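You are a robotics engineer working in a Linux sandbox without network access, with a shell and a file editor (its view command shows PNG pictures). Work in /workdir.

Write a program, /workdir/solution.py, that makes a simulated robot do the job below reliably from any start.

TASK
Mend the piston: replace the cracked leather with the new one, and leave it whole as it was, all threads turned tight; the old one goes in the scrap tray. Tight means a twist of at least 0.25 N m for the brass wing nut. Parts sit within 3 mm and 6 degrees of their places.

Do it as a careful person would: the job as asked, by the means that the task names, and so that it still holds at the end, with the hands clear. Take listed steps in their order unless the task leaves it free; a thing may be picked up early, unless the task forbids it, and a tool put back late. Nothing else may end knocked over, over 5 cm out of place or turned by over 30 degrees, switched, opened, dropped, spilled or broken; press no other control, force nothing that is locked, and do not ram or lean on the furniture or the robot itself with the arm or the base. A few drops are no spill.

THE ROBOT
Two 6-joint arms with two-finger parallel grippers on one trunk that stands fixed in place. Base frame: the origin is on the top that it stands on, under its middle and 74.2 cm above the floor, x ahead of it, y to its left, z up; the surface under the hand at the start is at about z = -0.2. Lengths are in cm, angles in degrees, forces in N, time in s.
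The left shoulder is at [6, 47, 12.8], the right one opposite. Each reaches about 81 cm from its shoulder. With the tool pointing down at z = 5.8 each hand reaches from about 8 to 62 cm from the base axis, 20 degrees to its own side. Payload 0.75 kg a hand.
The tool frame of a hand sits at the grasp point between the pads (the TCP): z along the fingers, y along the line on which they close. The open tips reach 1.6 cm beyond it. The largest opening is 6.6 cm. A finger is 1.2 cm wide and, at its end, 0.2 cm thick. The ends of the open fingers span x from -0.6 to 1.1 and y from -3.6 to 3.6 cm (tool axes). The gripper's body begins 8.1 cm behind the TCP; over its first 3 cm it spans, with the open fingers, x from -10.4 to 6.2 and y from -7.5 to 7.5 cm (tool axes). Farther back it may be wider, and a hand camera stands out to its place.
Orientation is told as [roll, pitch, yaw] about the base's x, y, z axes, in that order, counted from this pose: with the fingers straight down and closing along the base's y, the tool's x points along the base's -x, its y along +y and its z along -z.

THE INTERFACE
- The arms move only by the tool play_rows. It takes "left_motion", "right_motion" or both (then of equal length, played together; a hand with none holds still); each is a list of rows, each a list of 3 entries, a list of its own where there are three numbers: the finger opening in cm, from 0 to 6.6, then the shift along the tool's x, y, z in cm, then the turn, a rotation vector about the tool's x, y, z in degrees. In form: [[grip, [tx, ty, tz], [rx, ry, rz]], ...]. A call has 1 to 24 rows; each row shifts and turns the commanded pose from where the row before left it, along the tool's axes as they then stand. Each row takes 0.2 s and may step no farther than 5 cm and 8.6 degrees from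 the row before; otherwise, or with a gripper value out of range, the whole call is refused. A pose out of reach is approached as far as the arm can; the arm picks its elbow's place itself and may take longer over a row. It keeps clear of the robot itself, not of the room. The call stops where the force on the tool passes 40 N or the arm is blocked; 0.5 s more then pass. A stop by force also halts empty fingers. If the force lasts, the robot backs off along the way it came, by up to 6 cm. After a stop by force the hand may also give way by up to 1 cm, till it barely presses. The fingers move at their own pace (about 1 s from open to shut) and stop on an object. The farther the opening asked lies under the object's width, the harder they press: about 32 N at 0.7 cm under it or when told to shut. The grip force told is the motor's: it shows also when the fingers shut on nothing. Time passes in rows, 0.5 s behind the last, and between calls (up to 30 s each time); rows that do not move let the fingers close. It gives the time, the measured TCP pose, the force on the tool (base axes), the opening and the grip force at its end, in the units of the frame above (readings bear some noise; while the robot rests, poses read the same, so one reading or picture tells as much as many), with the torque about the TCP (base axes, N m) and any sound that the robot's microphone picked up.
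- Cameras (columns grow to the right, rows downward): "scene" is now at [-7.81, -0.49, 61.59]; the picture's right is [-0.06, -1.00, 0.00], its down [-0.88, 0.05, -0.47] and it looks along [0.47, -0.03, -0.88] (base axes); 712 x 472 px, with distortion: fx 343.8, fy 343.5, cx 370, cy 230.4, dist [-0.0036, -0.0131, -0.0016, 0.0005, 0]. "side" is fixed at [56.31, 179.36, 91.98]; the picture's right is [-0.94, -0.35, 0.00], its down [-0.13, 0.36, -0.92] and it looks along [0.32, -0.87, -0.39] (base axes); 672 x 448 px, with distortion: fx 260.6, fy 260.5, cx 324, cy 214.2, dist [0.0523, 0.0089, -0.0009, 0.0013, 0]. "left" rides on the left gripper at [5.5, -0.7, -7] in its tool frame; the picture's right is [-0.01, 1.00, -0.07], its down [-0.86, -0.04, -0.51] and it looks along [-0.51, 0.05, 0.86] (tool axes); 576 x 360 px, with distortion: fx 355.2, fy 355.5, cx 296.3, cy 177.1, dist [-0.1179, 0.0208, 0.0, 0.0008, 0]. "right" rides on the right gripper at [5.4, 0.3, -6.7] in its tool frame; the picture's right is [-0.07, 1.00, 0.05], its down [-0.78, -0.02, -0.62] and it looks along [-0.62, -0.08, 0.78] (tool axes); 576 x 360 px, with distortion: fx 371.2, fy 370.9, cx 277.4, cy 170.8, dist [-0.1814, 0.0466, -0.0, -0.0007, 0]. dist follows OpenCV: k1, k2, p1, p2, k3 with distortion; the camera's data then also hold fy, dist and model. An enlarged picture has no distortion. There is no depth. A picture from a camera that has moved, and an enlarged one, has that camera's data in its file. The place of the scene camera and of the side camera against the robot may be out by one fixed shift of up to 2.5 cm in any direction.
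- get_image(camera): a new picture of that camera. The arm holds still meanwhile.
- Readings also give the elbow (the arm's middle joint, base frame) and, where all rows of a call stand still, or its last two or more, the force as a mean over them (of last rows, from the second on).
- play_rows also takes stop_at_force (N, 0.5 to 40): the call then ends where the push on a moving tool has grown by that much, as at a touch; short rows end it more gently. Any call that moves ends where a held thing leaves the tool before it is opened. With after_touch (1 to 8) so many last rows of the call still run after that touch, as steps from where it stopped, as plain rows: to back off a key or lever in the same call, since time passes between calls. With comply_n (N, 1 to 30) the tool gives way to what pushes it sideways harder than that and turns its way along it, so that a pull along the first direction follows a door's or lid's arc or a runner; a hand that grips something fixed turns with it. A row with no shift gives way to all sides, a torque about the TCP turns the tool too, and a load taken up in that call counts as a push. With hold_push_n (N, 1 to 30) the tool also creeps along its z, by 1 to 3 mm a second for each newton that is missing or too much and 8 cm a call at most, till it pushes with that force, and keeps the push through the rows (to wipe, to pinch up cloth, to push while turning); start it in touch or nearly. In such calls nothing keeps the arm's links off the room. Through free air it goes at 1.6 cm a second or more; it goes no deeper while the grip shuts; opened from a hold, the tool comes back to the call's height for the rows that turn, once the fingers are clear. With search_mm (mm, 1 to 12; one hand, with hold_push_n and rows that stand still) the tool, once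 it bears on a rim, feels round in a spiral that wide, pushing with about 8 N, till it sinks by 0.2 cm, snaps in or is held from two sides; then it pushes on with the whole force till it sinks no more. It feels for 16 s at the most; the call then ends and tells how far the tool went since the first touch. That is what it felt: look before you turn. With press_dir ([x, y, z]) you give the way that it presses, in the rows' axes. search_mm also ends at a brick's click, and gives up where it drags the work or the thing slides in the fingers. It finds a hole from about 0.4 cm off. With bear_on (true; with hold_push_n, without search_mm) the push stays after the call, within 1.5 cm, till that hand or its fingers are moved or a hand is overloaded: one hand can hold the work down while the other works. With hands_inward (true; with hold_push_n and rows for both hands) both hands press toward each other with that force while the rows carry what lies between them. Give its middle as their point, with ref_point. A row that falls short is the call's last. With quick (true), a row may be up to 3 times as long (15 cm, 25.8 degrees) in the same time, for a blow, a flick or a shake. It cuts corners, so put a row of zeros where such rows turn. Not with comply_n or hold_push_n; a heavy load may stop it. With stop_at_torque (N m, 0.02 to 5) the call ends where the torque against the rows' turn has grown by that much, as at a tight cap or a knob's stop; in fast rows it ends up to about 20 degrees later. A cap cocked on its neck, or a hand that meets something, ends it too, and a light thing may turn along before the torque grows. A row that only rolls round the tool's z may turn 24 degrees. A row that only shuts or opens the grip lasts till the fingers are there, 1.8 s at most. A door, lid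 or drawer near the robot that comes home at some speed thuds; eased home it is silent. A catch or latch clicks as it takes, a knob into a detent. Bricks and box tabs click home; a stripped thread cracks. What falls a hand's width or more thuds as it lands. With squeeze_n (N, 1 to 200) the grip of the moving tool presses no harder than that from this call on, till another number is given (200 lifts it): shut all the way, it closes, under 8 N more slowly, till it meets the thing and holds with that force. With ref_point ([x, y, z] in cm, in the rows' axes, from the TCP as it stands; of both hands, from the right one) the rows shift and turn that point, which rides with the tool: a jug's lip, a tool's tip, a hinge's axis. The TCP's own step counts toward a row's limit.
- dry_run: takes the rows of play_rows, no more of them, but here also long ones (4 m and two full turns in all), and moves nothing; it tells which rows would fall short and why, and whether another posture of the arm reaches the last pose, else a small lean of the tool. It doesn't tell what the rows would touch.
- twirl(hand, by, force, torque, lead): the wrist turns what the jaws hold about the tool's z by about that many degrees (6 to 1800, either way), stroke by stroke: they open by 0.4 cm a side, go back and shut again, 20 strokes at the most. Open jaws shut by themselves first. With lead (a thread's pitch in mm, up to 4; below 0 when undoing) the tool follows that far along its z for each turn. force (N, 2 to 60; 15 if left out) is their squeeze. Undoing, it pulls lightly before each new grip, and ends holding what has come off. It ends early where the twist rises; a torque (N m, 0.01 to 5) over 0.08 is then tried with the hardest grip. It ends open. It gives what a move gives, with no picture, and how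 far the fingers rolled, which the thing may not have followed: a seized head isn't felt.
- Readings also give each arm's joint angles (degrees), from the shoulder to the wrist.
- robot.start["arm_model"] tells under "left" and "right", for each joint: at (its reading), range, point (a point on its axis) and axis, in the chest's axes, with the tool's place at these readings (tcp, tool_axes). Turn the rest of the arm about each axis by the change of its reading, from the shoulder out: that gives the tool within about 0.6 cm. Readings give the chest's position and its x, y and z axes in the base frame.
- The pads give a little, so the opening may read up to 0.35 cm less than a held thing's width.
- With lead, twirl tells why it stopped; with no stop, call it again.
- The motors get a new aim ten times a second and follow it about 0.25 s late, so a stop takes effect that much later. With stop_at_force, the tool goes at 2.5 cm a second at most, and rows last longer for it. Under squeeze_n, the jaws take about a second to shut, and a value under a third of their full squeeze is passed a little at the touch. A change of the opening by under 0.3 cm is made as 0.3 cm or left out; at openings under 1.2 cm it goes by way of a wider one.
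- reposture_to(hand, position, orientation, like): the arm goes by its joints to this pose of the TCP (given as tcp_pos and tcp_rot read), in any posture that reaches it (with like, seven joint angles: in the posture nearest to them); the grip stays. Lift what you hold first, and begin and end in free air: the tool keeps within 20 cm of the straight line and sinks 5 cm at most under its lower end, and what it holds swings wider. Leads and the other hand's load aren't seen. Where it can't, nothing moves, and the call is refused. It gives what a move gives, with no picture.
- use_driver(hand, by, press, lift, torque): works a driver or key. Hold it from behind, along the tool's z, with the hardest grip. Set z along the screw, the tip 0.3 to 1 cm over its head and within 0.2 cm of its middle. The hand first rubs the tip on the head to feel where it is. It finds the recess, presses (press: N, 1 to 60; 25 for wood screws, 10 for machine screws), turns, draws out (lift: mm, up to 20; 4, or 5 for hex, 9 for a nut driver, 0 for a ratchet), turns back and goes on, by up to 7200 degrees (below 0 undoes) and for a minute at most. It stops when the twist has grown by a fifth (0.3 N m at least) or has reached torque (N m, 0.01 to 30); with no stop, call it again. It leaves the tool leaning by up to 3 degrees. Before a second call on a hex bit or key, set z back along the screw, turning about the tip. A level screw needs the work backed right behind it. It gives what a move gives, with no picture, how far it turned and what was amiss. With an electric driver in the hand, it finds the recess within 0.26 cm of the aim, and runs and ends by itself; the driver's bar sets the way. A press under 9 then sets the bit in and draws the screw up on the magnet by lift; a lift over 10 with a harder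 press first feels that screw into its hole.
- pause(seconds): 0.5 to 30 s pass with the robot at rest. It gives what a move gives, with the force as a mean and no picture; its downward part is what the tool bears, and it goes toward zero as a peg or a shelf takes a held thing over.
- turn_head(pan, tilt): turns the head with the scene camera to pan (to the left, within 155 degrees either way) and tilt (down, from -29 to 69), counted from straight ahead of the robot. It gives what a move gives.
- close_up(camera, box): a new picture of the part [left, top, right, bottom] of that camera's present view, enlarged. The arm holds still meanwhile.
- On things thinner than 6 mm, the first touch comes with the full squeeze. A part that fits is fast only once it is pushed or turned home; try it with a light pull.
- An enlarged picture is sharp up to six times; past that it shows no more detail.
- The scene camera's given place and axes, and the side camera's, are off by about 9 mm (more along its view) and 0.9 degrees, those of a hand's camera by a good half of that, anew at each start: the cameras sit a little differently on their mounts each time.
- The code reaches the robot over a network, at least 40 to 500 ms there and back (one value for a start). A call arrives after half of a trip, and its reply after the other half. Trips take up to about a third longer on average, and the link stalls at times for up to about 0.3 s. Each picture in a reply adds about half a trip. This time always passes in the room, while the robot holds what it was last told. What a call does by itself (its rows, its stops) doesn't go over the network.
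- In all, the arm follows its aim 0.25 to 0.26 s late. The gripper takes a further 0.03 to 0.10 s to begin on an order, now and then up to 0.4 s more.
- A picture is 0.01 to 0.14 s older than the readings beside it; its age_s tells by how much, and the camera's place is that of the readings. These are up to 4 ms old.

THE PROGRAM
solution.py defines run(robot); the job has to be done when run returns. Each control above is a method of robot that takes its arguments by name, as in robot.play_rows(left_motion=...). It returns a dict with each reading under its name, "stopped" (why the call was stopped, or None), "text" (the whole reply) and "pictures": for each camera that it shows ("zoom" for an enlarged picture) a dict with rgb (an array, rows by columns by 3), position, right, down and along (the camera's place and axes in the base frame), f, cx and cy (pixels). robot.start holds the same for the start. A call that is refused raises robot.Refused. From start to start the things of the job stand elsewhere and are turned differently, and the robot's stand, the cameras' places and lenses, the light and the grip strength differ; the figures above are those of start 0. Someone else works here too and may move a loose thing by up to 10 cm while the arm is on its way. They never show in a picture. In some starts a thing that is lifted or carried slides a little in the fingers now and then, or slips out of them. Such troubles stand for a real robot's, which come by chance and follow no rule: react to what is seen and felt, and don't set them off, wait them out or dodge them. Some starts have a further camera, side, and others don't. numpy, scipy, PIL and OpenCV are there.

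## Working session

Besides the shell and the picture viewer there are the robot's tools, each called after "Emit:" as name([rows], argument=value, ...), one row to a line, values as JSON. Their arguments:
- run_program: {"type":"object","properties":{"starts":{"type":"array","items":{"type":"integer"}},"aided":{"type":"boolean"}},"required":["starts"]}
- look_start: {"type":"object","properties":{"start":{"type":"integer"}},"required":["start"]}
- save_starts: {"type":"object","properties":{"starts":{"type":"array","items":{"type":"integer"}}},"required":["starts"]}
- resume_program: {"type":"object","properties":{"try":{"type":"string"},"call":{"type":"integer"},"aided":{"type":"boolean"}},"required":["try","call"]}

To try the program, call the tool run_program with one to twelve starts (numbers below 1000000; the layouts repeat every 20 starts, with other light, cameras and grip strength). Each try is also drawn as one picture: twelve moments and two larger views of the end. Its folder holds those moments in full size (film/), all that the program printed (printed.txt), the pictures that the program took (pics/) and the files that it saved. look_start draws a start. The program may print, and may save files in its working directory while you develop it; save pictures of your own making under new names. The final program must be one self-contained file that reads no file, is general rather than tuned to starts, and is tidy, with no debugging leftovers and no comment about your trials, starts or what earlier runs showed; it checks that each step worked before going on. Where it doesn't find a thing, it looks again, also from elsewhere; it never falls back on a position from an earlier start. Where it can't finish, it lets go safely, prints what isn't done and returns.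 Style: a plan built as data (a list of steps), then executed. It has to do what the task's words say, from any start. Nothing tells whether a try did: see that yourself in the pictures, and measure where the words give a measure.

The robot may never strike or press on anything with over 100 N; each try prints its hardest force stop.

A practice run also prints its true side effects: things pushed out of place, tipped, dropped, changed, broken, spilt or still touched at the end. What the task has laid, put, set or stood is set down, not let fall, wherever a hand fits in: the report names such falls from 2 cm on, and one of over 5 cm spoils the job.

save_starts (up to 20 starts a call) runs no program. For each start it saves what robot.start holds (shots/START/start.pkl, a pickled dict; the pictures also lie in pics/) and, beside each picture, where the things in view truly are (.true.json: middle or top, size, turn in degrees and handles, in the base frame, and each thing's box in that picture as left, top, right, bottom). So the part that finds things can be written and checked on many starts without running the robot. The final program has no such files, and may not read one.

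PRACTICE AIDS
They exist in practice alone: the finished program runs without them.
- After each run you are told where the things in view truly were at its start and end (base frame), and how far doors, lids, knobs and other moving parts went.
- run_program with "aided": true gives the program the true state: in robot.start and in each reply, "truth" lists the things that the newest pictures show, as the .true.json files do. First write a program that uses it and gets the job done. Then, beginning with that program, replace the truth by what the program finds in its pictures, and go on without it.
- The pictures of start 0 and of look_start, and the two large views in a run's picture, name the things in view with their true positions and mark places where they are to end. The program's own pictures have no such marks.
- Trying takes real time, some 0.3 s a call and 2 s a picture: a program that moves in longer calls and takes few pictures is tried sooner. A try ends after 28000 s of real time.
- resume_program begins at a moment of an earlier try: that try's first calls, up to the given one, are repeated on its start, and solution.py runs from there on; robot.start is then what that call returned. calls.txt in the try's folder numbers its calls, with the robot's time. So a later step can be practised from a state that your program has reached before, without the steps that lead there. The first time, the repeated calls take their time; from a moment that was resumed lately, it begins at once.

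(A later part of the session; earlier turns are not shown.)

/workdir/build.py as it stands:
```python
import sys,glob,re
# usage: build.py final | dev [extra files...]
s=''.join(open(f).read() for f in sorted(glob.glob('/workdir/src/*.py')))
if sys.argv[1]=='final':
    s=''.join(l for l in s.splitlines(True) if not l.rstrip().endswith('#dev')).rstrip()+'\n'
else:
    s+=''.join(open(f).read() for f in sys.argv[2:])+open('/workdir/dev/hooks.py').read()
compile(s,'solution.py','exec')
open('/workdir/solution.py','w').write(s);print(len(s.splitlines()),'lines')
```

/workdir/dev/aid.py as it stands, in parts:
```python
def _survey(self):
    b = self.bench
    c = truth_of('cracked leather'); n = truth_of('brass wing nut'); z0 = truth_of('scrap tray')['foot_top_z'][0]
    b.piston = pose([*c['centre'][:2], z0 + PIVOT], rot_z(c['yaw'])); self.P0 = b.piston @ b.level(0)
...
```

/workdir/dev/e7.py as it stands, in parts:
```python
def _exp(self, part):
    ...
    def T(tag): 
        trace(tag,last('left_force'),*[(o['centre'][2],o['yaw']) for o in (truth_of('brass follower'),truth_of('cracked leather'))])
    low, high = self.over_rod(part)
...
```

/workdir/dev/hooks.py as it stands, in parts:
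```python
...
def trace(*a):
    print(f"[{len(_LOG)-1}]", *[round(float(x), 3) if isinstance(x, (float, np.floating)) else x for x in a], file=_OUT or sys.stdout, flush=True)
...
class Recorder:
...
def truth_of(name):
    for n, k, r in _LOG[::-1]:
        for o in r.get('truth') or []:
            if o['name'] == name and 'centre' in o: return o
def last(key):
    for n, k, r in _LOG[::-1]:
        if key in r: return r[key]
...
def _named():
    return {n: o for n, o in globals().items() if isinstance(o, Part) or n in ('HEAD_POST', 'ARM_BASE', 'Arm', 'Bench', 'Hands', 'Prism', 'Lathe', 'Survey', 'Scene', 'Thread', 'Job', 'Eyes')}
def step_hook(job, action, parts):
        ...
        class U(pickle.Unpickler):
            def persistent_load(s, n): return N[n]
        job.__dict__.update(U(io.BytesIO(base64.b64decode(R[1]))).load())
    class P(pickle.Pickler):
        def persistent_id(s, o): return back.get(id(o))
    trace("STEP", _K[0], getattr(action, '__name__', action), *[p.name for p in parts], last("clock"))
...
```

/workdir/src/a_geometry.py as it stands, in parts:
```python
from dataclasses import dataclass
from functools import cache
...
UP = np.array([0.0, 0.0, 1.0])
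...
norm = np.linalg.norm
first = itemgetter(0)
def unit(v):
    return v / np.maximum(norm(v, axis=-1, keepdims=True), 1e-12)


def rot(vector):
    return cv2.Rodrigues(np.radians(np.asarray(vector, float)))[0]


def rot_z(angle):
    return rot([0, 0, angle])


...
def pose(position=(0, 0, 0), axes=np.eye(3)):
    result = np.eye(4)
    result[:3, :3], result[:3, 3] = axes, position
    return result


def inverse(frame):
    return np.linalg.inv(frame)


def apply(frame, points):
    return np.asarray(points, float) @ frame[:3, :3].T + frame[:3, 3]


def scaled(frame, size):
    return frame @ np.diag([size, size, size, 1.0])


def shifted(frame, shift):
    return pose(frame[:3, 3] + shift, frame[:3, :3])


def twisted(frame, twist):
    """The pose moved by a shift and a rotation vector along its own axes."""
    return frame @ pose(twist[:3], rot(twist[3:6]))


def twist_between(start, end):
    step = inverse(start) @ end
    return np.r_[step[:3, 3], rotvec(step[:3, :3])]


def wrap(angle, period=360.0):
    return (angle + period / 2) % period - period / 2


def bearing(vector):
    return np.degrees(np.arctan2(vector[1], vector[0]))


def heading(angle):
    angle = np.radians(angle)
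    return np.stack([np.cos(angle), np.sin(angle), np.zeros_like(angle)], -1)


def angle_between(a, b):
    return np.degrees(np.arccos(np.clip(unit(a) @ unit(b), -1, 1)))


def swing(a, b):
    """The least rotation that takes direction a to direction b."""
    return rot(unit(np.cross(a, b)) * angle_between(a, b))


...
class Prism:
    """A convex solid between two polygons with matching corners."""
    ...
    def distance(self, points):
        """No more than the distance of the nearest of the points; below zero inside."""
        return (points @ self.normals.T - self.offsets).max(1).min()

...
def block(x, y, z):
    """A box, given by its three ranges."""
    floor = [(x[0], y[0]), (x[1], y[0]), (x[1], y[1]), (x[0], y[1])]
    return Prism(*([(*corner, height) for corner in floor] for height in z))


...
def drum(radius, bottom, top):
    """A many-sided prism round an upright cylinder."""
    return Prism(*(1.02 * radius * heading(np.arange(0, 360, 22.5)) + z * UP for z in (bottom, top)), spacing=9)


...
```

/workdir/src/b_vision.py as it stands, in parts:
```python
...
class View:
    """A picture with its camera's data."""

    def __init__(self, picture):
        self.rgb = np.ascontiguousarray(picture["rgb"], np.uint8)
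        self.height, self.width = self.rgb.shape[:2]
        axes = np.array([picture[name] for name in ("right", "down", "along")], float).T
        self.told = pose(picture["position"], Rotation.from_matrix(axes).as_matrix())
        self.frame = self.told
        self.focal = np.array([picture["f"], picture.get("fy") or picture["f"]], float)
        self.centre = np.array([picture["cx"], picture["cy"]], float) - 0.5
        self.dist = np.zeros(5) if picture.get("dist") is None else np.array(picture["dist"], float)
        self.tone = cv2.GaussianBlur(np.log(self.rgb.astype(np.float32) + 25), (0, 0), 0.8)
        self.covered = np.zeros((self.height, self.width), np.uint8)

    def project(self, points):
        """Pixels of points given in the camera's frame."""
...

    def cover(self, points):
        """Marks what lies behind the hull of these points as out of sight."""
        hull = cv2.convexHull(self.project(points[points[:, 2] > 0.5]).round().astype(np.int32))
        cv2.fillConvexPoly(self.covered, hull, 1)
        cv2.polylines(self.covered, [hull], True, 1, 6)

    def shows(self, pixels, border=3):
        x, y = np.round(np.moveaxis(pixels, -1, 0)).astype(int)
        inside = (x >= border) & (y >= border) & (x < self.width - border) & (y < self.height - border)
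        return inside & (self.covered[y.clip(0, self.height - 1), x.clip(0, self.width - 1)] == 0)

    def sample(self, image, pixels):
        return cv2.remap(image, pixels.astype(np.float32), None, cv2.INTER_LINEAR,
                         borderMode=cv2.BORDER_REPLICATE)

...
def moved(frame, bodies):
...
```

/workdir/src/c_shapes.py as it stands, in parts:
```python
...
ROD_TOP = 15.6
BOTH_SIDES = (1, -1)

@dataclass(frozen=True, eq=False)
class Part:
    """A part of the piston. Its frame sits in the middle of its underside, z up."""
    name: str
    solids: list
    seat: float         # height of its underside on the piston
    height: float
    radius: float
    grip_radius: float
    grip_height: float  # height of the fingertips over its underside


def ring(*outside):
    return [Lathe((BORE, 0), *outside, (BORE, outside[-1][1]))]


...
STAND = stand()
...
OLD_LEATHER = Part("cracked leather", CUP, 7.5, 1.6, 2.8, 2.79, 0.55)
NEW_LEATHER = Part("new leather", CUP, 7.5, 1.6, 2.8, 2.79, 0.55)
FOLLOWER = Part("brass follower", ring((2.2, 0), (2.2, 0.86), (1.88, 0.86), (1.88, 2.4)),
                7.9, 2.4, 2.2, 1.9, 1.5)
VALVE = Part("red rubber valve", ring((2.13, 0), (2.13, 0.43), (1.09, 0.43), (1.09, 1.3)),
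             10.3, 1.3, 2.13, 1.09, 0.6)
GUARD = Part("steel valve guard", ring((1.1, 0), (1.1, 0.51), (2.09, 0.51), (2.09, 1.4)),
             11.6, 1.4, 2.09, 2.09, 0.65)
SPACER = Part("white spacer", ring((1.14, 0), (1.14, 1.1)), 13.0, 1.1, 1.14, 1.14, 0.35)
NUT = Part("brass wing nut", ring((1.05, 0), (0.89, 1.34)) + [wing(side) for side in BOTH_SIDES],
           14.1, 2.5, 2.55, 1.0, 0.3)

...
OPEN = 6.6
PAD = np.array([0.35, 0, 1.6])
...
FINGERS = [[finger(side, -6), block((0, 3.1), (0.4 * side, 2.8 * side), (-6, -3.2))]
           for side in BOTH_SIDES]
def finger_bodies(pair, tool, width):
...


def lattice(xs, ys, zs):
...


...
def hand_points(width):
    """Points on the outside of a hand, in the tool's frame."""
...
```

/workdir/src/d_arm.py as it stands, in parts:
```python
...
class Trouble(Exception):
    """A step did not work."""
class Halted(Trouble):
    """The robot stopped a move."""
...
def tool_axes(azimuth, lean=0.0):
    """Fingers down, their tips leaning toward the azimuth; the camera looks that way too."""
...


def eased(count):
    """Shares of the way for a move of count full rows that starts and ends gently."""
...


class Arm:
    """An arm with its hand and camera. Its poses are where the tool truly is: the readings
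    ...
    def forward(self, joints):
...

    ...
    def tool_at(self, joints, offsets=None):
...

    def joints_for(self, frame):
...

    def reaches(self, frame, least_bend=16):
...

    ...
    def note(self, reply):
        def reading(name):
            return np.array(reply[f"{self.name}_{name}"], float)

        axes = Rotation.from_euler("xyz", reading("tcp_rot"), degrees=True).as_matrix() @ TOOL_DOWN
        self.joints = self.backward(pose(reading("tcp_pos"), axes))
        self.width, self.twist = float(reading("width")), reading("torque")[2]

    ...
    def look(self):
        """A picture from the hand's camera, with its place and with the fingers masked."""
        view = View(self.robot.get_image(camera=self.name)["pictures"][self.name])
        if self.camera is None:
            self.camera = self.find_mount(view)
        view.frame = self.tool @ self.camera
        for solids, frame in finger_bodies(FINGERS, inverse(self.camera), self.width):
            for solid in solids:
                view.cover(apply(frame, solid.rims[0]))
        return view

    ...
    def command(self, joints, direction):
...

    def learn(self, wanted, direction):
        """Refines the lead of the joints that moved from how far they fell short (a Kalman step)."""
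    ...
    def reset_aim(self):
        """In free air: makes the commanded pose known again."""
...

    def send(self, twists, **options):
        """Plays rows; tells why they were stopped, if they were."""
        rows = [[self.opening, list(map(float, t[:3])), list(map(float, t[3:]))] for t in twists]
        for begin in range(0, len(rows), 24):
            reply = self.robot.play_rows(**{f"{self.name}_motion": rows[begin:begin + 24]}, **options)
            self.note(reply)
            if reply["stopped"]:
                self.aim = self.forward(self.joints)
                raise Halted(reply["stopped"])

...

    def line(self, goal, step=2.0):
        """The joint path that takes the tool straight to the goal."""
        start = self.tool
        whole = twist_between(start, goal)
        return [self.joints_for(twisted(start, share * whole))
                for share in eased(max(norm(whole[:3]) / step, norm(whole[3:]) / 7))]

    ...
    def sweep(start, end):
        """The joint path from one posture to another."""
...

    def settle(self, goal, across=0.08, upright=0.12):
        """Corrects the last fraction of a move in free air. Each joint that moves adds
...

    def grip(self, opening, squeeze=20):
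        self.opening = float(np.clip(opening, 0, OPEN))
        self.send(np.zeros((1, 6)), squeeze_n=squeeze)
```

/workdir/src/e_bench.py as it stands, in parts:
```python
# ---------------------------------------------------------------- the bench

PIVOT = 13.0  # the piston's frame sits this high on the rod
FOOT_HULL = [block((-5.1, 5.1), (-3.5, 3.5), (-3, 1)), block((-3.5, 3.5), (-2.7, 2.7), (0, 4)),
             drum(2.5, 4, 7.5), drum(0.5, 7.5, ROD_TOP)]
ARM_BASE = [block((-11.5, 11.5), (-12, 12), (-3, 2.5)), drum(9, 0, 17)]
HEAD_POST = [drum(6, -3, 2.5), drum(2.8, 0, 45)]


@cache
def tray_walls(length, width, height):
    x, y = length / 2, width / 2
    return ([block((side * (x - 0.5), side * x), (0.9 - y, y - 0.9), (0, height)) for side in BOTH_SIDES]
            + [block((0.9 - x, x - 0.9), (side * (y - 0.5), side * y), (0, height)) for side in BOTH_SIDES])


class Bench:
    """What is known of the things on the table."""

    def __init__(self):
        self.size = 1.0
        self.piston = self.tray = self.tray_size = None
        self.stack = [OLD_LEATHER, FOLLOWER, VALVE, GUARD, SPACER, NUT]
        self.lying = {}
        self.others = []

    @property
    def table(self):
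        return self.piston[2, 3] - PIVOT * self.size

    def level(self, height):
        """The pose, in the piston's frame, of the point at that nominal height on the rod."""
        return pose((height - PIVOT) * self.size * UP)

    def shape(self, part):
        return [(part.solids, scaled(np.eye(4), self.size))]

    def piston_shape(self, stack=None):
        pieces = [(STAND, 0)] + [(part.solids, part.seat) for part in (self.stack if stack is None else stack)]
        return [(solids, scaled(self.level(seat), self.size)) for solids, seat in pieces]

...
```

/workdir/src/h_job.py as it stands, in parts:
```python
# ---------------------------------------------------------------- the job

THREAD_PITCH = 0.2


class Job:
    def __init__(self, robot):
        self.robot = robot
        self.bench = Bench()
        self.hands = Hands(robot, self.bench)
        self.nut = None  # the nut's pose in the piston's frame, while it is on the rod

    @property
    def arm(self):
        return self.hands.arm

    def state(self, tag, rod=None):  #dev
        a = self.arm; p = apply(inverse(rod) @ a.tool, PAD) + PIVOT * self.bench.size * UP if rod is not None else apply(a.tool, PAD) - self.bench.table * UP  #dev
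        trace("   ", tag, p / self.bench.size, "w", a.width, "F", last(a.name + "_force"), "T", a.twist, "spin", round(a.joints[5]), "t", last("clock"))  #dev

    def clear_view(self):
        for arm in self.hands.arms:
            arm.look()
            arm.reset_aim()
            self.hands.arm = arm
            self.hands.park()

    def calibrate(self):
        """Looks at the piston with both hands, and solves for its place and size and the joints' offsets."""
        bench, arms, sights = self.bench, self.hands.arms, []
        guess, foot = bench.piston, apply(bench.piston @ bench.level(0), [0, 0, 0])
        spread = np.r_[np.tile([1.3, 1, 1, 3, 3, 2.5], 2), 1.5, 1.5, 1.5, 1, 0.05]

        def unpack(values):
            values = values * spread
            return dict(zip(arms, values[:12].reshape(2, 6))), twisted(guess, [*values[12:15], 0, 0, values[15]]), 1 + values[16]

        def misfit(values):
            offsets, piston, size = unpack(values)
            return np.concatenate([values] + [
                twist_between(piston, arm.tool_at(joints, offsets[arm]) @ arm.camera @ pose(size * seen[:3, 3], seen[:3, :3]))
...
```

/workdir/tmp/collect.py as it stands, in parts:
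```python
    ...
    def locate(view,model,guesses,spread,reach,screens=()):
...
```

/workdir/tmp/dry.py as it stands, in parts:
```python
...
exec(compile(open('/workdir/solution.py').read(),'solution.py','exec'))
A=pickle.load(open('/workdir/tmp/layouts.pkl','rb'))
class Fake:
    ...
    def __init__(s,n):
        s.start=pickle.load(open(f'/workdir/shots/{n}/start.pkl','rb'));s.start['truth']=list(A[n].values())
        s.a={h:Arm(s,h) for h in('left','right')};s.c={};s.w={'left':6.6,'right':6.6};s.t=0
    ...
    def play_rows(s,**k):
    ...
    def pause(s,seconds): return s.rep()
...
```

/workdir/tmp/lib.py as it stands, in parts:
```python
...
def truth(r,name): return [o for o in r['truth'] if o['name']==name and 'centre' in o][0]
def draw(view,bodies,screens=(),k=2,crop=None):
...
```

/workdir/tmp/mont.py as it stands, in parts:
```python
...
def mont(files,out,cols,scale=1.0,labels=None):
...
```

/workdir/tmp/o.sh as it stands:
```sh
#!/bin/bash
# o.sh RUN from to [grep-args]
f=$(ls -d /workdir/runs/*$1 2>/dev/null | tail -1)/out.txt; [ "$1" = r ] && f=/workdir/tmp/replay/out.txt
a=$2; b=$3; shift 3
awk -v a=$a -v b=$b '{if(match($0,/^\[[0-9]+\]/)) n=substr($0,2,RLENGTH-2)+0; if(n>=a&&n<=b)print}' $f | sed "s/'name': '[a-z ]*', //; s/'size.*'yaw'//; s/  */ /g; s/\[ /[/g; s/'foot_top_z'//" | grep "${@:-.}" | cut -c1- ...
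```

View /workdir/tmp/a.jpg

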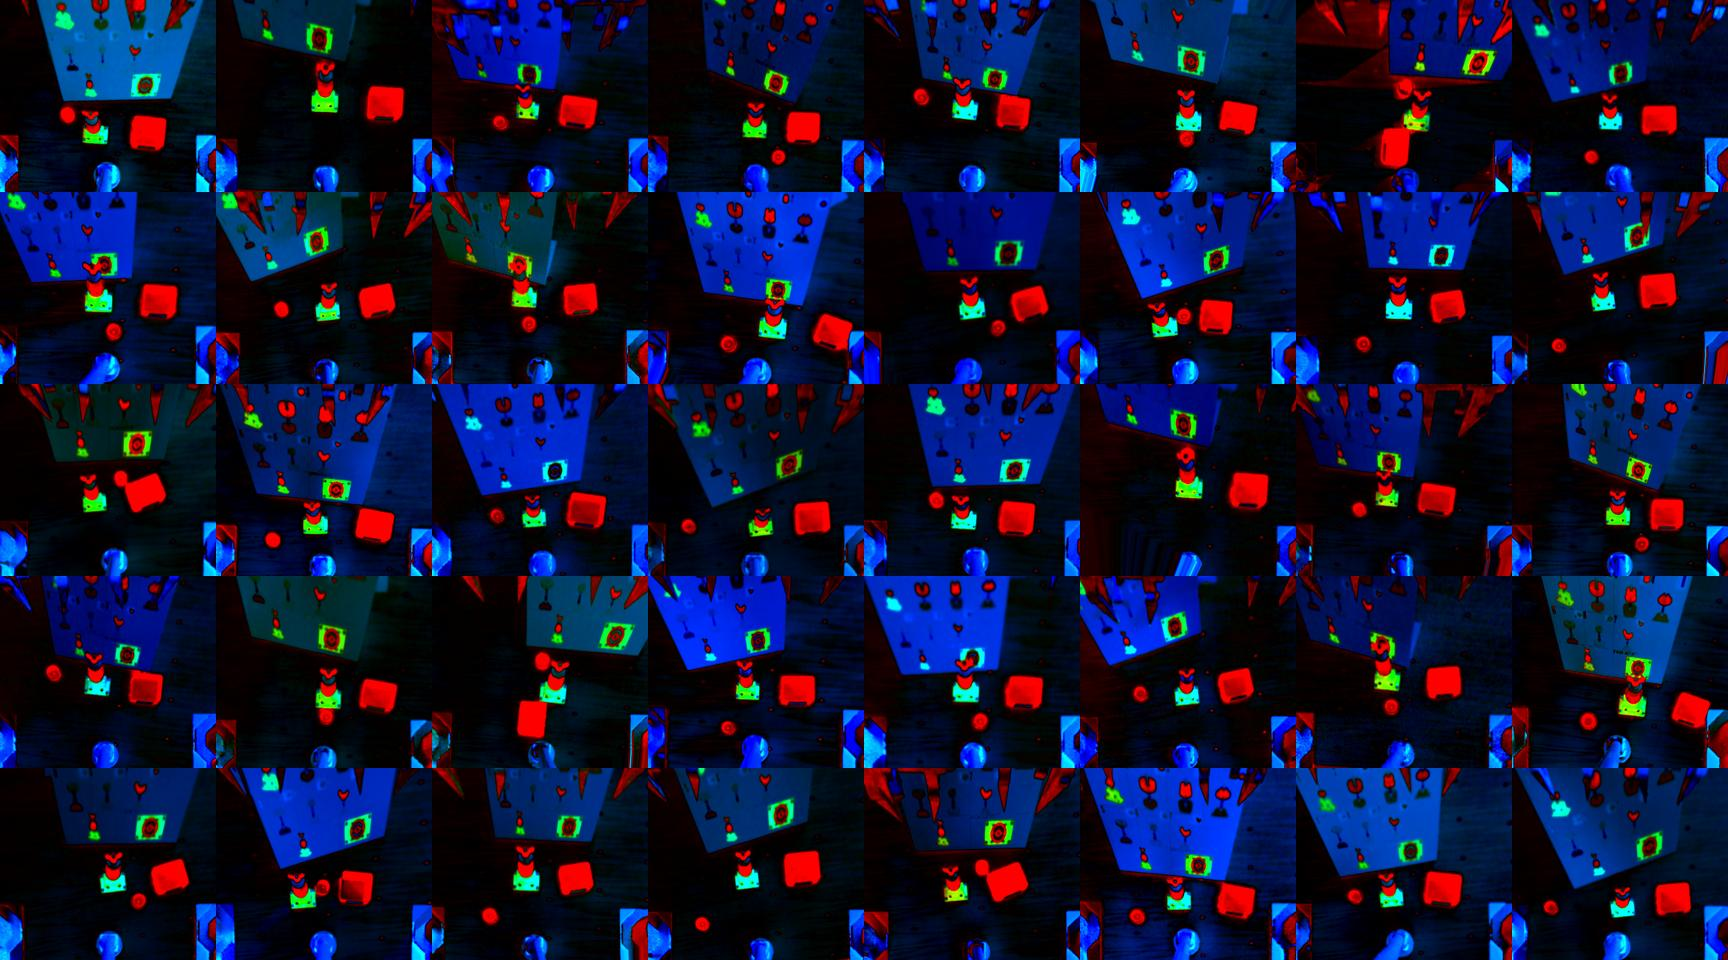

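```bash
cd /workdir && for r in 012_start13 012_start0 012_start2 012_start4 009_start1; do echo $r $(tmp/o.sh $r 0 25 calib | tail -1 | awk '{print $(NF-2)}'); tmp/o.sh $r 19 115 -E "^\[[0-9]+\] nut 0|pulled|STOP" | awk '/nut/{printf "%s(%s) ",$4,substr($6,3,4)} /pulled/{printf "<%s> ",$(NF-6)} /STOP/{print}'; echo; done; tmp/o.sh 009_start1 78 200 -E "^\[" | tail -12; tmp/o.sh 012_start13 270 300 -E "gripped|settle"
```

```text
012_start13 1.014
0.022(14.0) 0.07(14.1) 0.149(14.1) 0.229(14.2) 0.285(14.3) 0.371(14.4) 0.446(14.4) 0.518(14.5) <-18.8]> 0.595(14.6) <-16.2]> 0.679(14.7) <-19.1]> 0.756(14.7) <-19.7]> 0.838(14.8) <-15.2]> 0.917(14.9) <-13.9]> 1.006(15.0) <-18.2]> 1.07(15.1) <-2.5]> 
012_start0 0.987
-0.015(13.8) 0.072(13.9) 0.143(14.0) 0.223(14.0) 0.284(14.1) 0.357(14.2) 0.423(14.3) 0.5(14.3) <-10.6]> 0.586(14.4) <-15.8]> 0.655(14.5) <-13.1]> 0.741(14.6) <-16.4]> 0.822(14.6) <-15.7]> 0.896(14.7) <-13.3]> 0.974(14.8) <-1.5]> 
012_start2 0.925
-0.011(12.5) 0.059(12.6) 0.105(12.7) 0.165(12.7) 0.231(12.8) 0.313(12.9) 0.377(12.9) 0.429(13.0) 0.516(13.1) <-11.7]> 0.596(13.1) <-15.3]> 0.677(13.2) <-14.0]> 0.744(13.3) <-2.7]> 
012_start4 1.017
-0.006(13.9) 0.067(13.9) 0.145(14.0) 0.232(14.1) 0.296(14.2) 0.377(14.3) 0.438(14.3) 0.534(14.4) <-11.5]> 0.612(14.5) <-15.6]> 0.679(14.6) <-7.6]> 0.767(14.6) <-12.6]> 0.842(14.7) <-3.6]> 
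009_start1 1.066
0.016(15.0) 0.042(15.0) 0.113(15.1) 0.187(15.2) 0.272(15.3) 0.374(15.4) 0.437(15.4) 0.509(15.5) <-13.3]> 0.592(15.6) <-8.7]> 0.673(15.7) <-14.0]> 0.765(15.8) <0.1]> 0.826(15.8) [89] STOPPED play_rows stopped in row 5 (right hand): the arm was blocked; the commanded pose is now the measured one

[82] gripped brass wing nut 0.938 [0.2 0.07 0.64] 33.1
[83] turned [0.08 0.22 15.5 ] w 2.0 F [1.5, 3.1, -0.3] T -0.03 spin -90 t 184.9
[84] pulled [0.05 0.24 15.72] w 2.0 F [1.4, 2.8, 0.1] T -0.01 spin -90 t 187.0
[84] {'centre': [31.6, 0.1, 17.4], : -48.0, 'tilt': 0, : [16.1, 18.8]}
[87] rod 0.613 [0.04 -0.04 -0.09 0.08 -0.17 -0.16]
[87] nut 0.463 0.826 44.02 [[15.8, 18.5], -48.0, 0]
[87] settle 0 [0.23 -0.6 0.68 -0.01 0.03 -0.03]
[88] gripped brass wing nut 0.938 [-0.22 -0.04 0.41] 33.0
[89] STOPPED play_rows stopped in row 5 (right hand): the arm was blocked; the commanded pose is now the measured one
[89] NOTE play_rows {'stops so far': 1}
[89] Traceback (most recent call last):
[89] END calls 90 pics 24 clock 196.9 cpu 9.963
[273] settle 1 [0.54 -0.13 -0. -0.04 -0.23 -0.12]
[282] settle 0 [-0.73 0.06 0.04 -0.17 0.16 -0.17]
[283] settle 0 [-0.07 -0.25 -0.34 -0.12 -0.15 -0.04]
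[284] gripped brass wing nut 0.952 [-0.01 -0.01 0.23] 17.7
[292] settle 3 [-0.41 0.01 0.01 0.1 0.19 0.07]
[299] settle 0 [0.17 0.57 0.22 0.11 -0.25 0.62]
[300] gripped brass wing nut 0.942 [0.17 -0.06 0.34] 29.7
```

```bash
cd /workdir && cat > tmp/t.py <<'E'
from lib import *
L=pickle.load(open(f'/workdir/runs/009_start1/log.pkl','rb'))
for i in(82,83,88,89):
    n,k,r=L[i];print(i,[r['right_'+q] for q in('tcp_pos','joint angles','force','torque','width')],r['clock'],truth(r,'brass wing nut')['centre'],truth(r,'brass wing nut')['yaw'],truth(r,'brass wing nut')['tilt'])
for i in(83,89): print(np.array([np.r_[x[1],x[2]] for x in L[i][1]['right_motion']])[:6])
print(L[89][2]['text'][:300])
E
cd tmp; python t.py
```

```text
82 [[31.46, 0.35, 18.04], [61.5, 40.0, 0.0, 38.3, 0.6, 100.1, 90.2], [3.5, 6.6, 0.3], [-0.13, 0.02, -0.06], 2.0] 181.4 [31.6, 0.1, 17.1] 132.0 0
83 [[31.25, 0.47, 18.12], [61.9, 40.8, 0.0, 36.7, 0.2, 101.5, -89.6], [1.5, 3.1, -0.3], [0.04, 0.05, -0.03], 2.0] 184.9 [31.6, 0.1, 17.2] -48.0 0
88 [[31.5, 0.35, 17.9], [61.5, 39.9, 0.0, 38.9, 0.6, 99.7, 90.2], [5.7, 12.6, 6.5], [-0.28, 0.25, 0.01], 2.0] 195.0 [31.6, 0.1, 17.2] -48.0 0
89 [[31.5, 0.45, 17.86], [61.3, 40.7, 0.0, 37.5, 1.2, 100.6, 66.5], [3.5, 7.2, 9.9], [-0.38, 0.19, -0.8], 2.25] 196.9 [31.6, 0.1, 17.2] -46.0 0
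[[ -0.05   0.19   1.65   1.89   0.52  -8.82]
 [  0.06   0.05  -0.01   0.06   0.09 -17.74]
 [  0.22   0.14  -0.01   0.06   0.1  -17.94]
 [ -0.02   0.01  -0.01   0.24  -0.04 -17.68]
 [ -0.03  -0.03  -0.01   0.3    0.01 -17.63]
 [  0.01   0.04  -0.01   0.06   0.09 -17.69]]
[[ -0.03   0.21   1.11   0.89   0.55  -9.05]
 [  0.1    0.05  -0.01   0.07   0.1  -17.78]
 [  0.2    0.13  -0.01   0.06   0.1  -17.91]
 [ -0.02  -0.01  -0.01   0.21  -0.01 -17.66]
 [ -0.03  -0.05  -0.01   0.34   0.   -17.63]
 [  0.02   0.04  -0.01   0.06   0.1  -17.69]]
clock: 196.9
left_tcp_pos: [19.33, 31.29, 25.69]
left_tcp_rot: [-2.5, -4.0, -45.9]
left_force: [0.5, -0.9, 0.3]
left_torque: [0.0, 0.02, -0.02]
left_width: 6.6
left_grasp_force: 0.1
left_joint angles: [47.3, -31.4, 0.0, 113.6, 2.4, 93.8, 1.6]
left_elbow: [-1.21, 54.81, 41.51]
right_tcp_pos: [31.5, 0
```

```bash
cd /workdir && cp -r src tmp/src_v1 && python - <<'E'
def sub(f,*pairs):
    s=open(f).read()
    for a,b in pairs:
        assert s.count(a)==1,(f,a,s.count(a))
        s=s.replace(a,b)
    open(f,'w').write(s)
open('tmp/ed.py','w').write('''def sub(f,*pairs):
    import glob
    f=glob.glob('/workdir/src/'+f+'*')[0] if '/' not in f else f
    s=open(f).read()
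    for a,b in pairs:
        assert s.count(a)==1,(f,a,s.count(a))
        s=s.replace(a,b)
    open(f,'w').write(s)
def between(f,a,b,new):
    import glob
    f=glob.glob('/workdir/src/'+f+'*')[0] if '/' not in f else f
    s=open(f).read();i=s.index(a);j=s.index(b,i) if b else len(s)
    open(f,'w').write(s[:i]+new+s[j:])
''')
exec(open('tmp/ed.py').read())
sub('a_',('''    """The pose moved by a shift and a rotation vector along its own axes."""
    return frame @ pose(twist[:3], rot(twist[3:6]))
''','''    """The pose moved by a shift and a rotation vector along its own axes,
    and stretched along them by the three shares that may follow."""
    return frame @ pose(twist[:3], rot(twist[3:6]) * (1 + np.r_[twist[6:], 0, 0, 0][:3]))
'''))
sub('b_',('''    def __init__(self, picture):''','''    def __init__(self, picture, correction=np.eye(4)):'''),
("self.frame = self.told","self.frame = correction @ self.told"),
('''        hull = cv2.convexHull(self.project(points[points[:, 2] > 0.5]).round().astype(np.int32))
        cv2.fillConvexPoly(self.covered, hull, 1)
        cv2.polylines(self.covered, [hull], True, 1, 6)
''','''        for solids, frame in moved(inverse(self.frame), bodies):
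            for solid in solids:
                points = apply(frame, np.vstack([solid.corners, solid.rims[0]]))
                if points[:, 2].max() > 0.5:
                    hull = cv2.convexHull(self.project(points[points[:, 2] > 0.5]).round().astype(np.int32))
                    cv2.fillConvexPoly(self.covered, hull, 1)
                    cv2.polylines(self.covered, [hull], True, 1, 6)
'''),('''    def cover(self, points):
        """Marks what lies behind the hull of these points as out of sight."""''','''    def pixels(self, points):
        """Pixels of points given in the base frame."""
        return self.project(apply(inverse(self.frame), points))

    def cover(self, bodies):
        """Marks what lies behind these convex bodies as out of sight."""'''))
between('c_','@dataclass','def ring','''@dataclass(frozen=True, eq=False)
class Part:
    """A part of the piston. Its frame sits in the middle of its underside, z up."""
    name: str
    solids: list
    seat: float         # height of its underside on the piston
    height: float
    radius: float
    grip_radius: float
    grip_height: float  # height of the fingertips over its underside
    squeeze: float = 20


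''')
sub('c_',("7.9, 2.4, 2.2, 1.9, 1.5)","7.9, 2.4, 2.2, 1.9, 1.7)"),("10.3, 1.3, 2.13, 1.09, 0.6)","10.3, 1.3, 2.13, 1.09, 0.6, squeeze=1.5)"),
("14.1, 2.5, 2.55, 1.0, 0.3)","14.1, 2.5, 2.55, 0.97, 0.3, squeeze=30)\nPARTS = [OLD_LEATHER, NEW_LEATHER, FOLLOWER, VALVE, GUARD, SPACER, NUT]"))
sub('d_',('''        for solids, frame in finger_bodies(FINGERS, inverse(self.camera), self.width):
            for solid in solids:
                view.cover(apply(frame, solid.rims[0]))
''','''        view.cover(finger_bodies(FINGERS, self.tool, self.width))
'''),("self.width, self.twist = float","self.width, self.torque = float"))
between('d_','    def send(','    def line(','''    def row(self, twist):
        return [float(self.opening), list(map(float, twist[:3])), list(map(float, twist[3:]))]

    def rows_through(self, path, quick=False):
        """The rows that take the joints from their present readings through those of path."""
        rows = []
        for before, joints in zip([self.joints, *path], path):
            goal = self.command(joints, np.clip((joints - before) / 0.02, -1, 1))
            whole = twist_between(self.aim, goal)
            count = max(norm(whole[:3]) / 4.9, norm(whole[3:]) / (25 if quick else 8.5))
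            for left in range(int(count) + 1, 0, -1):
                twist = twist_between(self.aim, goal) / left
                self.aim = twisted(self.aim, twist)
                rows.append(self.row(twist))
        return rows

    def play(self, rows, **options):
        for begin in range(0, len(rows), 24):
            reply = self.robot.play_rows(**{f"{self.name}_motion": rows[begin:begin + 24]}, **options)
            self.note(reply)
            if reply["stopped"]:
                self.aim = self.forward(self.joints)
                raise Halted(reply["stopped"])

    def follow(self, path, free=True, quick=False, **options):
        """Goes through the joint readings of path; free tells that it ends in free air."""
        last_stretch = path[-1] - [self.joints, *path][-5:][0]
        self.play(self.rows_through(path, quick), quick=quick, **options)
        if free and abs(path[-1] - self.joints).max() > 1.6:
            trace("off path", path[-1] - self.joints)  #dev
            self.reset_aim()
        elif free:
            self.learn(path[-1], np.sign(last_stretch) * (abs(last_stretch) > 0.08))

    def feel_to(self, goal, step=0.4, force=16):
        """Goes up or down to the goal unless something resists; tells how far it fell short."""
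        way = np.sign((goal - self.tool)[2, 3])
        for _ in range(3):
            before = self.tool
            try:
                self.follow(self.line(goal, step), free=False, stop_at_force=force)
                break
            except Halted:
                if way * (self.tool - before)[2, 3] < 0.3 or way * (goal - self.tool)[2, 3] < 0.7:
                    break
        return way * (goal - self.tool)[2, 3]

''')
between('d_','    def grip(',None,'''    def grip(self, opening, **options):
        """Lets the joints rest where they are, then moves the fingers."""
        rows = self.rows_through([self.joints])
        self.opening = min(opening, OPEN)
        self.play(rows + [self.row(np.zeros(6))], **options)


''')
open('src/e_bench.py','w').write('''# ---------------------------------------------------------------- the bench

PIVOT = 13.0  # the piston's frame sits this high on the rod
FOOT_HULL = [block((-5.1, 5.1), (-3.5, 3.5), (-1, 1)), block((-3.5, 3.5), (-2.7, 2.7), (0, 4)),
             drum(2.5, 4, 7.5), drum(0.5, 7.5, ROD_TOP)]
ARM_BASE = [block((-11.5, 11.5), (-12, 12), (-1, 2.5)), drum(9, 0, 17)]
HEAD_POST = [drum(6, -1, 2.5), drum(2.8, 0, 45)]
LEAFLET = [Prism(*([(0, y, 0), (22, y, 0), (22, y, 30)] for y in (-23, 23)))]
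TRAY_SIZE = np.array([12.8, 10.7, 2.8])
TRAY_FLOOR = 0.45


def tray_walls(length, width, height):
    x, y = length / 2, width / 2
    return ([block((side * (x - 0.5), side * x), (0.9 - y, y - 0.9), (0, height)) for side in BOTH_SIDES]
            + [block((0.9 - x, x - 0.9), (side * (y - 0.5), side * y), (0, height)) for side in BOTH_SIDES])


class Bench:
    """What is known of the things on the table."""

    def __init__(self):
        self.size = 1.0
        self.piston = None  # its pose
        self.nut = None     # the nut's pose in the piston's frame, while it is on the rod
        self.stack = [part for part in PARTS if part is not NEW_LEATHER]
        self.lying = {}     # the poses of loose parts
        self.standing = {"head post": (HEAD_POST, np.eye(4))}

    @property
    def table(self):
        return 0.0 if self.piston is None else self.piston[2, 3] - PIVOT * self.size

    @property
    def nut_gap(self):
        return self.nut[2, 3] - self.level(NUT.seat)[2, 3]

    @property
    def tray_floor(self):
        return apply(self.standing["tray"][1], TRAY_FLOOR * UP)

    def level(self, height):
        """The pose, in the piston's frame, of the point at that nominal height on the rod."""
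        return pose((height - PIVOT) * self.size * UP)

    def shape(self, part):
        return [(part.solids, scaled(np.eye(4), self.size))]

    def piston_shape(self, without=None):
        pieces = [(STAND, 0)] + [(part.solids, part.seat) for part in self.stack if part is not without]
        return [(solids, scaled(self.level(seat), self.size)) for solids, seat in pieces]

    def obstacles(self, ignore=None):
        """Convex hulls of everything that stands about, each as (solids, pose)."""
        found = [body for name, body in self.standing.items() if name != ignore]
        if self.piston is not None:
            hulls = [drum(part.radius, part.seat, part.seat + part.height)
                     for part in self.stack if part is not ignore]
            found.append((FOOT_HULL + hulls, scaled(self.piston @ self.level(0), self.size)))
        return found + [([drum(part.radius, 0, part.height)], scaled(place, self.size))
                        for part, place in self.lying.items() if part is not ignore]

    def over_rod(self, part):
        """Where the fingertips are while the part is on its seat, and while it is clear of the rod."""
        return [(self.piston @ self.level(height + part.grip_height))[:3, 3]
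                for height in (part.seat, ROD_TOP + 1.2)]

    def over_place(self, part, point):
        """Where the fingertips are while the part stands at the point, and while it is lifted."""
        low = point + part.grip_height * self.size * UP
        return [low, low + 4 * UP]


def clearance(points, obstacles):
    return min(solid.distance(apply(inverse(frame), points)) for solids, frame in obstacles for solid in solids)


''')
import os
os.remove('src/g_hands.py');os.remove('src/h_job.py')
open('src/f_hands.py','w').write('''# ---------------------------------------------------------------- hands

class Hands:
    """Moves the two arms about the bench, one at a time, and keeps track of what is held."""

    def __init__(self, robot, bench):
        self.bench = bench
        self.arms = [Arm(robot, name) for name in ("left", "right")]
        self.arm = self.arms[0]
        self.held = self.hold = None  # the part in the hand, and its pose in the tool's frame
        bench.standing.update({arm.name: (ARM_BASE, pose(arm.shoulder * [1, 1, 0])) for arm in self.arms})

    def nearest_first(self, point):
        return sorted(self.arms, key=lambda arm: norm(arm.shoulder - point))

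    def park(self):
        azimuth = self.arm.middle[0] * 0.7
        home = pose(self.arm.shoulder + 21 * heading(azimuth) + 13 * UP, tool_axes(azimuth, 5))
        if norm((home - self.arm.tool)[:3, 3]) > 3:
            self.travel(home)

    def use(self, arm):
        if arm is not self.arm:
            self.park()
            self.arm = arm

    def outside(self):
        """Points on the hand and on what it holds, in the tool's frame."""
        points = hand_points(max(self.arm.width, self.arm.opening))
        if self.held is None:
            return points
        hull = drum(self.held.radius, 0, self.held.height).corners
        return np.vstack([points, apply(scaled(self.hold, self.bench.size), [*hull, *hull * [0.5, 0.5, 1]])])

    def travel(self, goal):
        """Takes the tool to the goal, rising over whatever stands in the way."""
        arm, points, obstacles = self.arm, self.outside(), self.bench.obstacles()
        if not arm.reaches(goal, 6):
            raise Trouble("the place is out of reach")

        def room(path):
            between = [(a + b) / 2 for a, b in zip(path, path[1:])]
            swept = np.vstack([apply(arm.tool_at(joints), points) for joints in [*path, *between]])
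            return min(clearance(swept, obstacles), swept[:, 2].min() - self.bench.table)

        def raised(frame, height, inward):
            frame = shifted(frame, max(height - frame[2, 3], 0) * UP)
            home = unit((arm.shoulder - frame[:3, 3]) * [1, 1, 0])
            options = (shifted(frame, back * home) for back in range(inward, inward + 16))
            return [arm.joints_for(option) for option in options if arm.reaches(option)][:1]

        start, end, routes = arm.joints, arm.joints_for(goal), []
        enough = min(2.0, room([start]) - 0.2, room([end]) - 0.2)
        for height, inward in ((0, 0), (8, 0), (12, 0), (17, 0), (21, 0), (24, 0), (21, 8), (27, 0), (27, 8), (35, 4)):
            via = raised(arm.tool, height, inward) + raised(goal, height, inward) if height else []
            stops = [start, *via, end]
            path = [joints for a, b in zip(stops, stops[1:]) if abs(a - b).max() > 0.01 for joints in arm.sweep(a, b)]
            routes.append((room([start, *path]), path or [end]))
            if routes[-1][0] >= enough:
                break
        best_room, path = max(routes, key=first)
        trace("  travel", goal[:3, 3], len(routes), best_room, enough)  #dev
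        if best_room < min(enough, 0) - 0.3:
            raise Trouble("there is no free way for the hand")
        arm.follow(path)

    def look_at(self, point, back, height, lean=0, turn=0):
        """A picture of the point from the hand, which stands that far back from it and over it."""
        arm, obstacles = self.arm, self.bench.obstacles()
        azimuth = bearing(point - arm.shoulder) - turn * np.sign(arm.middle[0])
        for more in range(0, 41, 5):
            goal = pose(point - (back + more / 8) * heading(azimuth) + height * UP, tool_axes(azimuth, lean + more))
            if arm.reaches(goal, 22) and clearance(apply(goal, self.outside()), obstacles) > 2.5:
                self.travel(goal)
                return arm.look()
        return None

    def best_azimuth(self, arm, lean, low, high, ignore=None, width=OPEN, azimuths=None):
        """How to turn the hand whose fingertips are to go from high down to low: (cost, azimuth)."""
        obstacles, points, choices = self.bench.obstacles(ignore), hand_points(width), [(np.inf, 0)]
        straight = bearing(low - arm.shoulder)
        turns = range(-150, 151, 15) if azimuths is None else wrap(azimuths - straight)
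        for turn in sorted(turns, key=abs):
            frames = [tips_at(tips, tool_axes(straight + turn, lean)) for tips in np.linspace(low, high, 7)]
            if arm.reaches(frames[0], 12) and arm.reaches(frames[-1], 12):
                room = clearance(np.vstack([apply(frame, points) for frame in frames]), obstacles)
                stretch = max(26 - arm.joints_for(frames[-1])[2], 0)
                choices.append((abs(turn) / 8 + 20 * max(1.2 - room, 0) ** 2 + stretch ** 2 / 3, turn))
            if min(choices)[0] <= abs(turn) / 8:
                break
        return min(choices)[0], straight + min(choices)[1]

    def choose_grasp(self, part, *stations):
        """Turns to the arm that suits all stations best; gives its tool's axes at the first."""
        choices = [(np.inf, None, 0, 0)]
        for lean, arm in product(range(0, 43, 6), self.arms):
            cost = lean + 10 * (arm is not self.arm)
            if cost < min(choices, key=first)[0]:
                found = [self.best_azimuth(arm, lean, *station, ignore=part) for station in stations]
                choices.append((cost + sum(map(first, found)), arm, lean, found[0][1]))
        cost, arm, lean, azimuth = min(choices, key=first)
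        if arm is None:
            raise Trouble(f"no arm can carry the {part.name} there")
        trace("  grasp", arm.name, lean, azimuth - bearing(stations[0][0] - arm.shoulder), cost)  #dev
        self.use(arm)
        return tool_axes(azimuth, lean)

    def reach_for(self, part, place, axes):
        """Lowers the open fingers round the part, and grips it."""
        arm, size = self.arm, self.bench.size
        goal = tips_at(apply(place, part.grip_height * size * UP), axes)
        if OPEN / 2 - part.radius * size < 0.8:
            above = shifted(goal, (part.height - part.grip_height + 0.5) * size * UP)
            arm.follow(arm.line(above))
            arm.settle(above, upright=0.3)
        arm.follow(arm.line(goal, 1.2))
        arm.settle(goal, across=0.1)
        self.close_on(part, place)

    def close_on(self, part, place):
        """Grips the part that is at that place, and checks its width. On the rod, rubber stays round."""
        self.arm.grip(0, squeeze_n=max(part.squeeze, 15 * (part in self.bench.stack)))
        trace("  gripped", part.name, self.arm.width / 2 / self.bench.size, apply(inverse(place) @ self.arm.tool, PAD), last(self.arm.name + "_grasp_force"))  #dev
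        self.held, self.hold = part, inverse(self.arm.tool) @ place
        self.hold[1, 3] = 0
        if part is not NUT:
            self.hold = self.hold @ pose(axes=rot_z(bearing(self.hold[1]) - 90))
        self.check_grip()

    def gripping(self, tolerance=0.45):
        return abs(self.arm.width - 1.93 * self.held.grip_radius * self.bench.size) < tolerance

    def check_grip(self):
        if not self.gripping():
            raise Trouble(f"the {self.held.name} is not in the fingers")

    def carrying(self, place, azimuth):
        """The tool's pose that puts the held part at the place, with the hand turned to the azimuth."""
        turn = azimuth + 90 - bearing(self.hold[1])
        return pose(place[:3, 3], swing(UP, place[:3, 2]) @ rot_z(turn)) @ inverse(self.hold)

    @property
    def lean(self):
        """How far the fingers lean while the held part is upright."""
        return bearing(-self.hold[[2, 0], 2])

    def release(self, opening=OPEN):
        self.held = None
        self.arm.grip(opening)

    def state(self, tag, rod=None):  #dev
        a = self.arm; p = apply(inverse(rod) @ a.tool, PAD) + PIVOT * self.bench.size * UP if rod is not None else apply(a.tool, PAD) - self.bench.table * UP  #dev
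        trace("   ", tag, p / self.bench.size, "w", a.width, "F", last(a.name + "_force"), "T", a.torque, "spin", round(a.joints[5]), "t", last("clock"))  #dev


def tips_at(point, axes):
    """The tool's pose that has the middle between the fingertips at the point."""
    return pose(point - axes @ PAD, axes)


''')
open('src/g_eyes.py','w').write('''# ---------------------------------------------------------------- eyes

SEEN = 0.3    # the support from which a picture confirms a thing where it is expected
FOUND = 0.45  # the support that it takes anywhere else
CELL = 0.25
TABLE_MAP = lattice(np.arange(-5, 75, CELL), np.arange(-50, 50, CELL), [0]).reshape(320, 400, 3)
GREEN, YELLOW = (-0.7, 1, -0.3), (0.5, 0.5, -1)


class Eyes:
    """Finds and measures things with the head's camera and those of the hands."""

    def __init__(self, robot, bench, hands):
        self.robot, self.bench, self.hands = robot, bench, hands
        self.correction = np.eye(4)  # of the place that the head's camera is said to have
        self.wide = None
        self.rods = {}  # the piston's pose as each arm saw it last from close by

    # The head's camera.

    def overview(self):
        self.wide = View(self.robot.get_image(camera="scene")["pictures"]["scene"], self.correction)
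        self.find_leaflet(self.wide)
        self.wide.cover([self.bench.standing["leaflet"]])
        return self.wide

    def zoom(self, point, reach):
        """An enlarged picture of what lies within reach of the point."""
        size = np.array([self.wide.width, self.wide.height])
        local = apply(inverse(self.correction @ self.wide.told), point)
        half = size * min(reach * self.wide.focal[1] / local[2] / size[1], 0.5)
        middle = np.clip(self.wide.project(local), half, size - half)
        reply = self.robot.close_up(camera="scene", box=np.r_[middle - half, middle + half].round().tolist())
        return View(reply["pictures"]["zoom"], self.correction)

    def patches(self, view, colour, across):
        """The places where a patch of that width has most more of the colour than the table has."""
        points = TABLE_MAP + self.bench.table * UP
        pixels = view.pixels(points + UP)
        tint = view.sample(view.tone, pixels) @ colour
        excess = np.clip(tint - np.median(tint[view.shows(pixels)]), 0, 0.5) * view.shows(pixels)
        score = ndimage.gaussian_filter(excess, across / 3 / CELL)
        for _ in range(3):
            point = points[np.unravel_index(score.argmax(), score.shape)]
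            score[norm(points - point, axis=2) < across] = 0
            yield point

    def find_leaflet(self, view):
        """The leaflet's foot is the longest straight step from table to white."""
        steps = []
        for turn in range(-50, 51, 2):
            points = TABLE_MAP @ rot_z(turn).T + self.bench.table * UP
            blue = view.sample(view.tone, view.pixels(points))[..., 2]
            step = np.clip(ndimage.minimum_filter1d(blue, 3, 0)[4:] - blue[:-4], 0, 0.35)
            step = ndimage.uniform_filter1d(step, int(45 / CELL), 1, mode="constant")
            steps.append((step.max(), pose(points[2:][np.unravel_index(step.argmax(), step.shape)], rot_z(turn))))
        trace("leaflet", max(steps, key=first)[0], max(steps, key=first)[1][:3, 3], bearing(max(steps, key=first)[1][:3, 0]))  #dev
        self.bench.standing["leaflet"] = LEAFLET, max(steps, key=first)[1]

    def find_tray(self, view):
        for point in self.patches(view, YELLOW, 10):
            guesses = [twisted(pose(point), [0, 0, 0, 0, 0, turn, long, wide, 0])
                       for turn, long, wide in product(range(0, 180, 6), (-0.06, 0.06), (-0.06, 0.06))]
            support, place = locate(view, [(tray_walls(*TRAY_SIZE), np.eye(4))], guesses,
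                                    [0.5, 0.5, 0.05, 0.1, 0.1, 4, 0.06, 0.06, 0.06], 14)
            trace("tray", support, place[:3, 3], bearing(place[:3, 0]), TRAY_SIZE * norm(place[:3, :3], axis=0))  #dev
            if support > SEEN:
                self.bench.standing["tray"] = tray_walls(*TRAY_SIZE * norm(place[:3, :3], axis=0)), rigid(place)
                return
        raise Trouble("the scrap tray is not in sight")

    def find_piston(self):
        bench = self.bench
        for pan, tilt in ((0, 62), (30, 55), (-30, 55), (0, 40)):
            self.robot.turn_head(pan=pan, tilt=tilt)
            for point in self.patches(self.overview(), GREEN, 8):
                view = self.zoom(point + 7 * UP, 12)
                guesses = [scaled(pose(point, rot_z(turn)), size)
                           for turn, size in product(range(0, 180, 8), (0.9, 0.97, 1.04, 1.11))]
                support, foot = locate(view, moved(inverse(bench.level(0)), bench.piston_shape()), guesses,
                                       [1, 1, 2, 1, 1, 4], 90)
                trace("piston", support, foot[:3, 3], bearing(foot[:3, 0]), norm(foot[:3, 0]))  #dev
                if support > SEEN:
                    eye = view.frame[:3, 3]
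                    farther = eye[2] / (eye[2] - foot[2, 3])
                    bench.size = farther * norm(foot[:3, 0])
                    foot = pose(eye + farther * (foot[:3, 3] - eye), rot_z(bearing(foot[:3, 0])))
                    bench.piston = foot @ inverse(bench.level(0))
                    return
        raise Trouble("the piston is not in sight")

    def align_head(self):
        """Corrects the place of the head's camera by the piston, which the hands have measured."""
        bench = self.bench
        view = self.zoom((bench.piston @ bench.level(7))[:3, 3], 10)
        guesses = [shifted(bench.piston, rise * UP) for rise in (-2, 0, 2)]
        support, seen = locate(view, bench.piston_shape(), guesses, [1, 1, 1.5, 0.7, 0.7, 0.7], 110)
        trace("head", support, twist_between(bench.piston, seen))  #dev
        if support < SEEN:
            raise Trouble("the head's camera does not show the piston")
        self.correction = bench.piston @ inverse(seen) @ self.correction

    # The hands' cameras.

    def calibrate(self):
        """Looks at the piston with both hands, and solves for its place and size and the joints' offsets."""
        bench, hands, sights = self.bench, self.hands, []
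        guess, foot = bench.piston, (bench.piston @ bench.level(0))[:3, 3]
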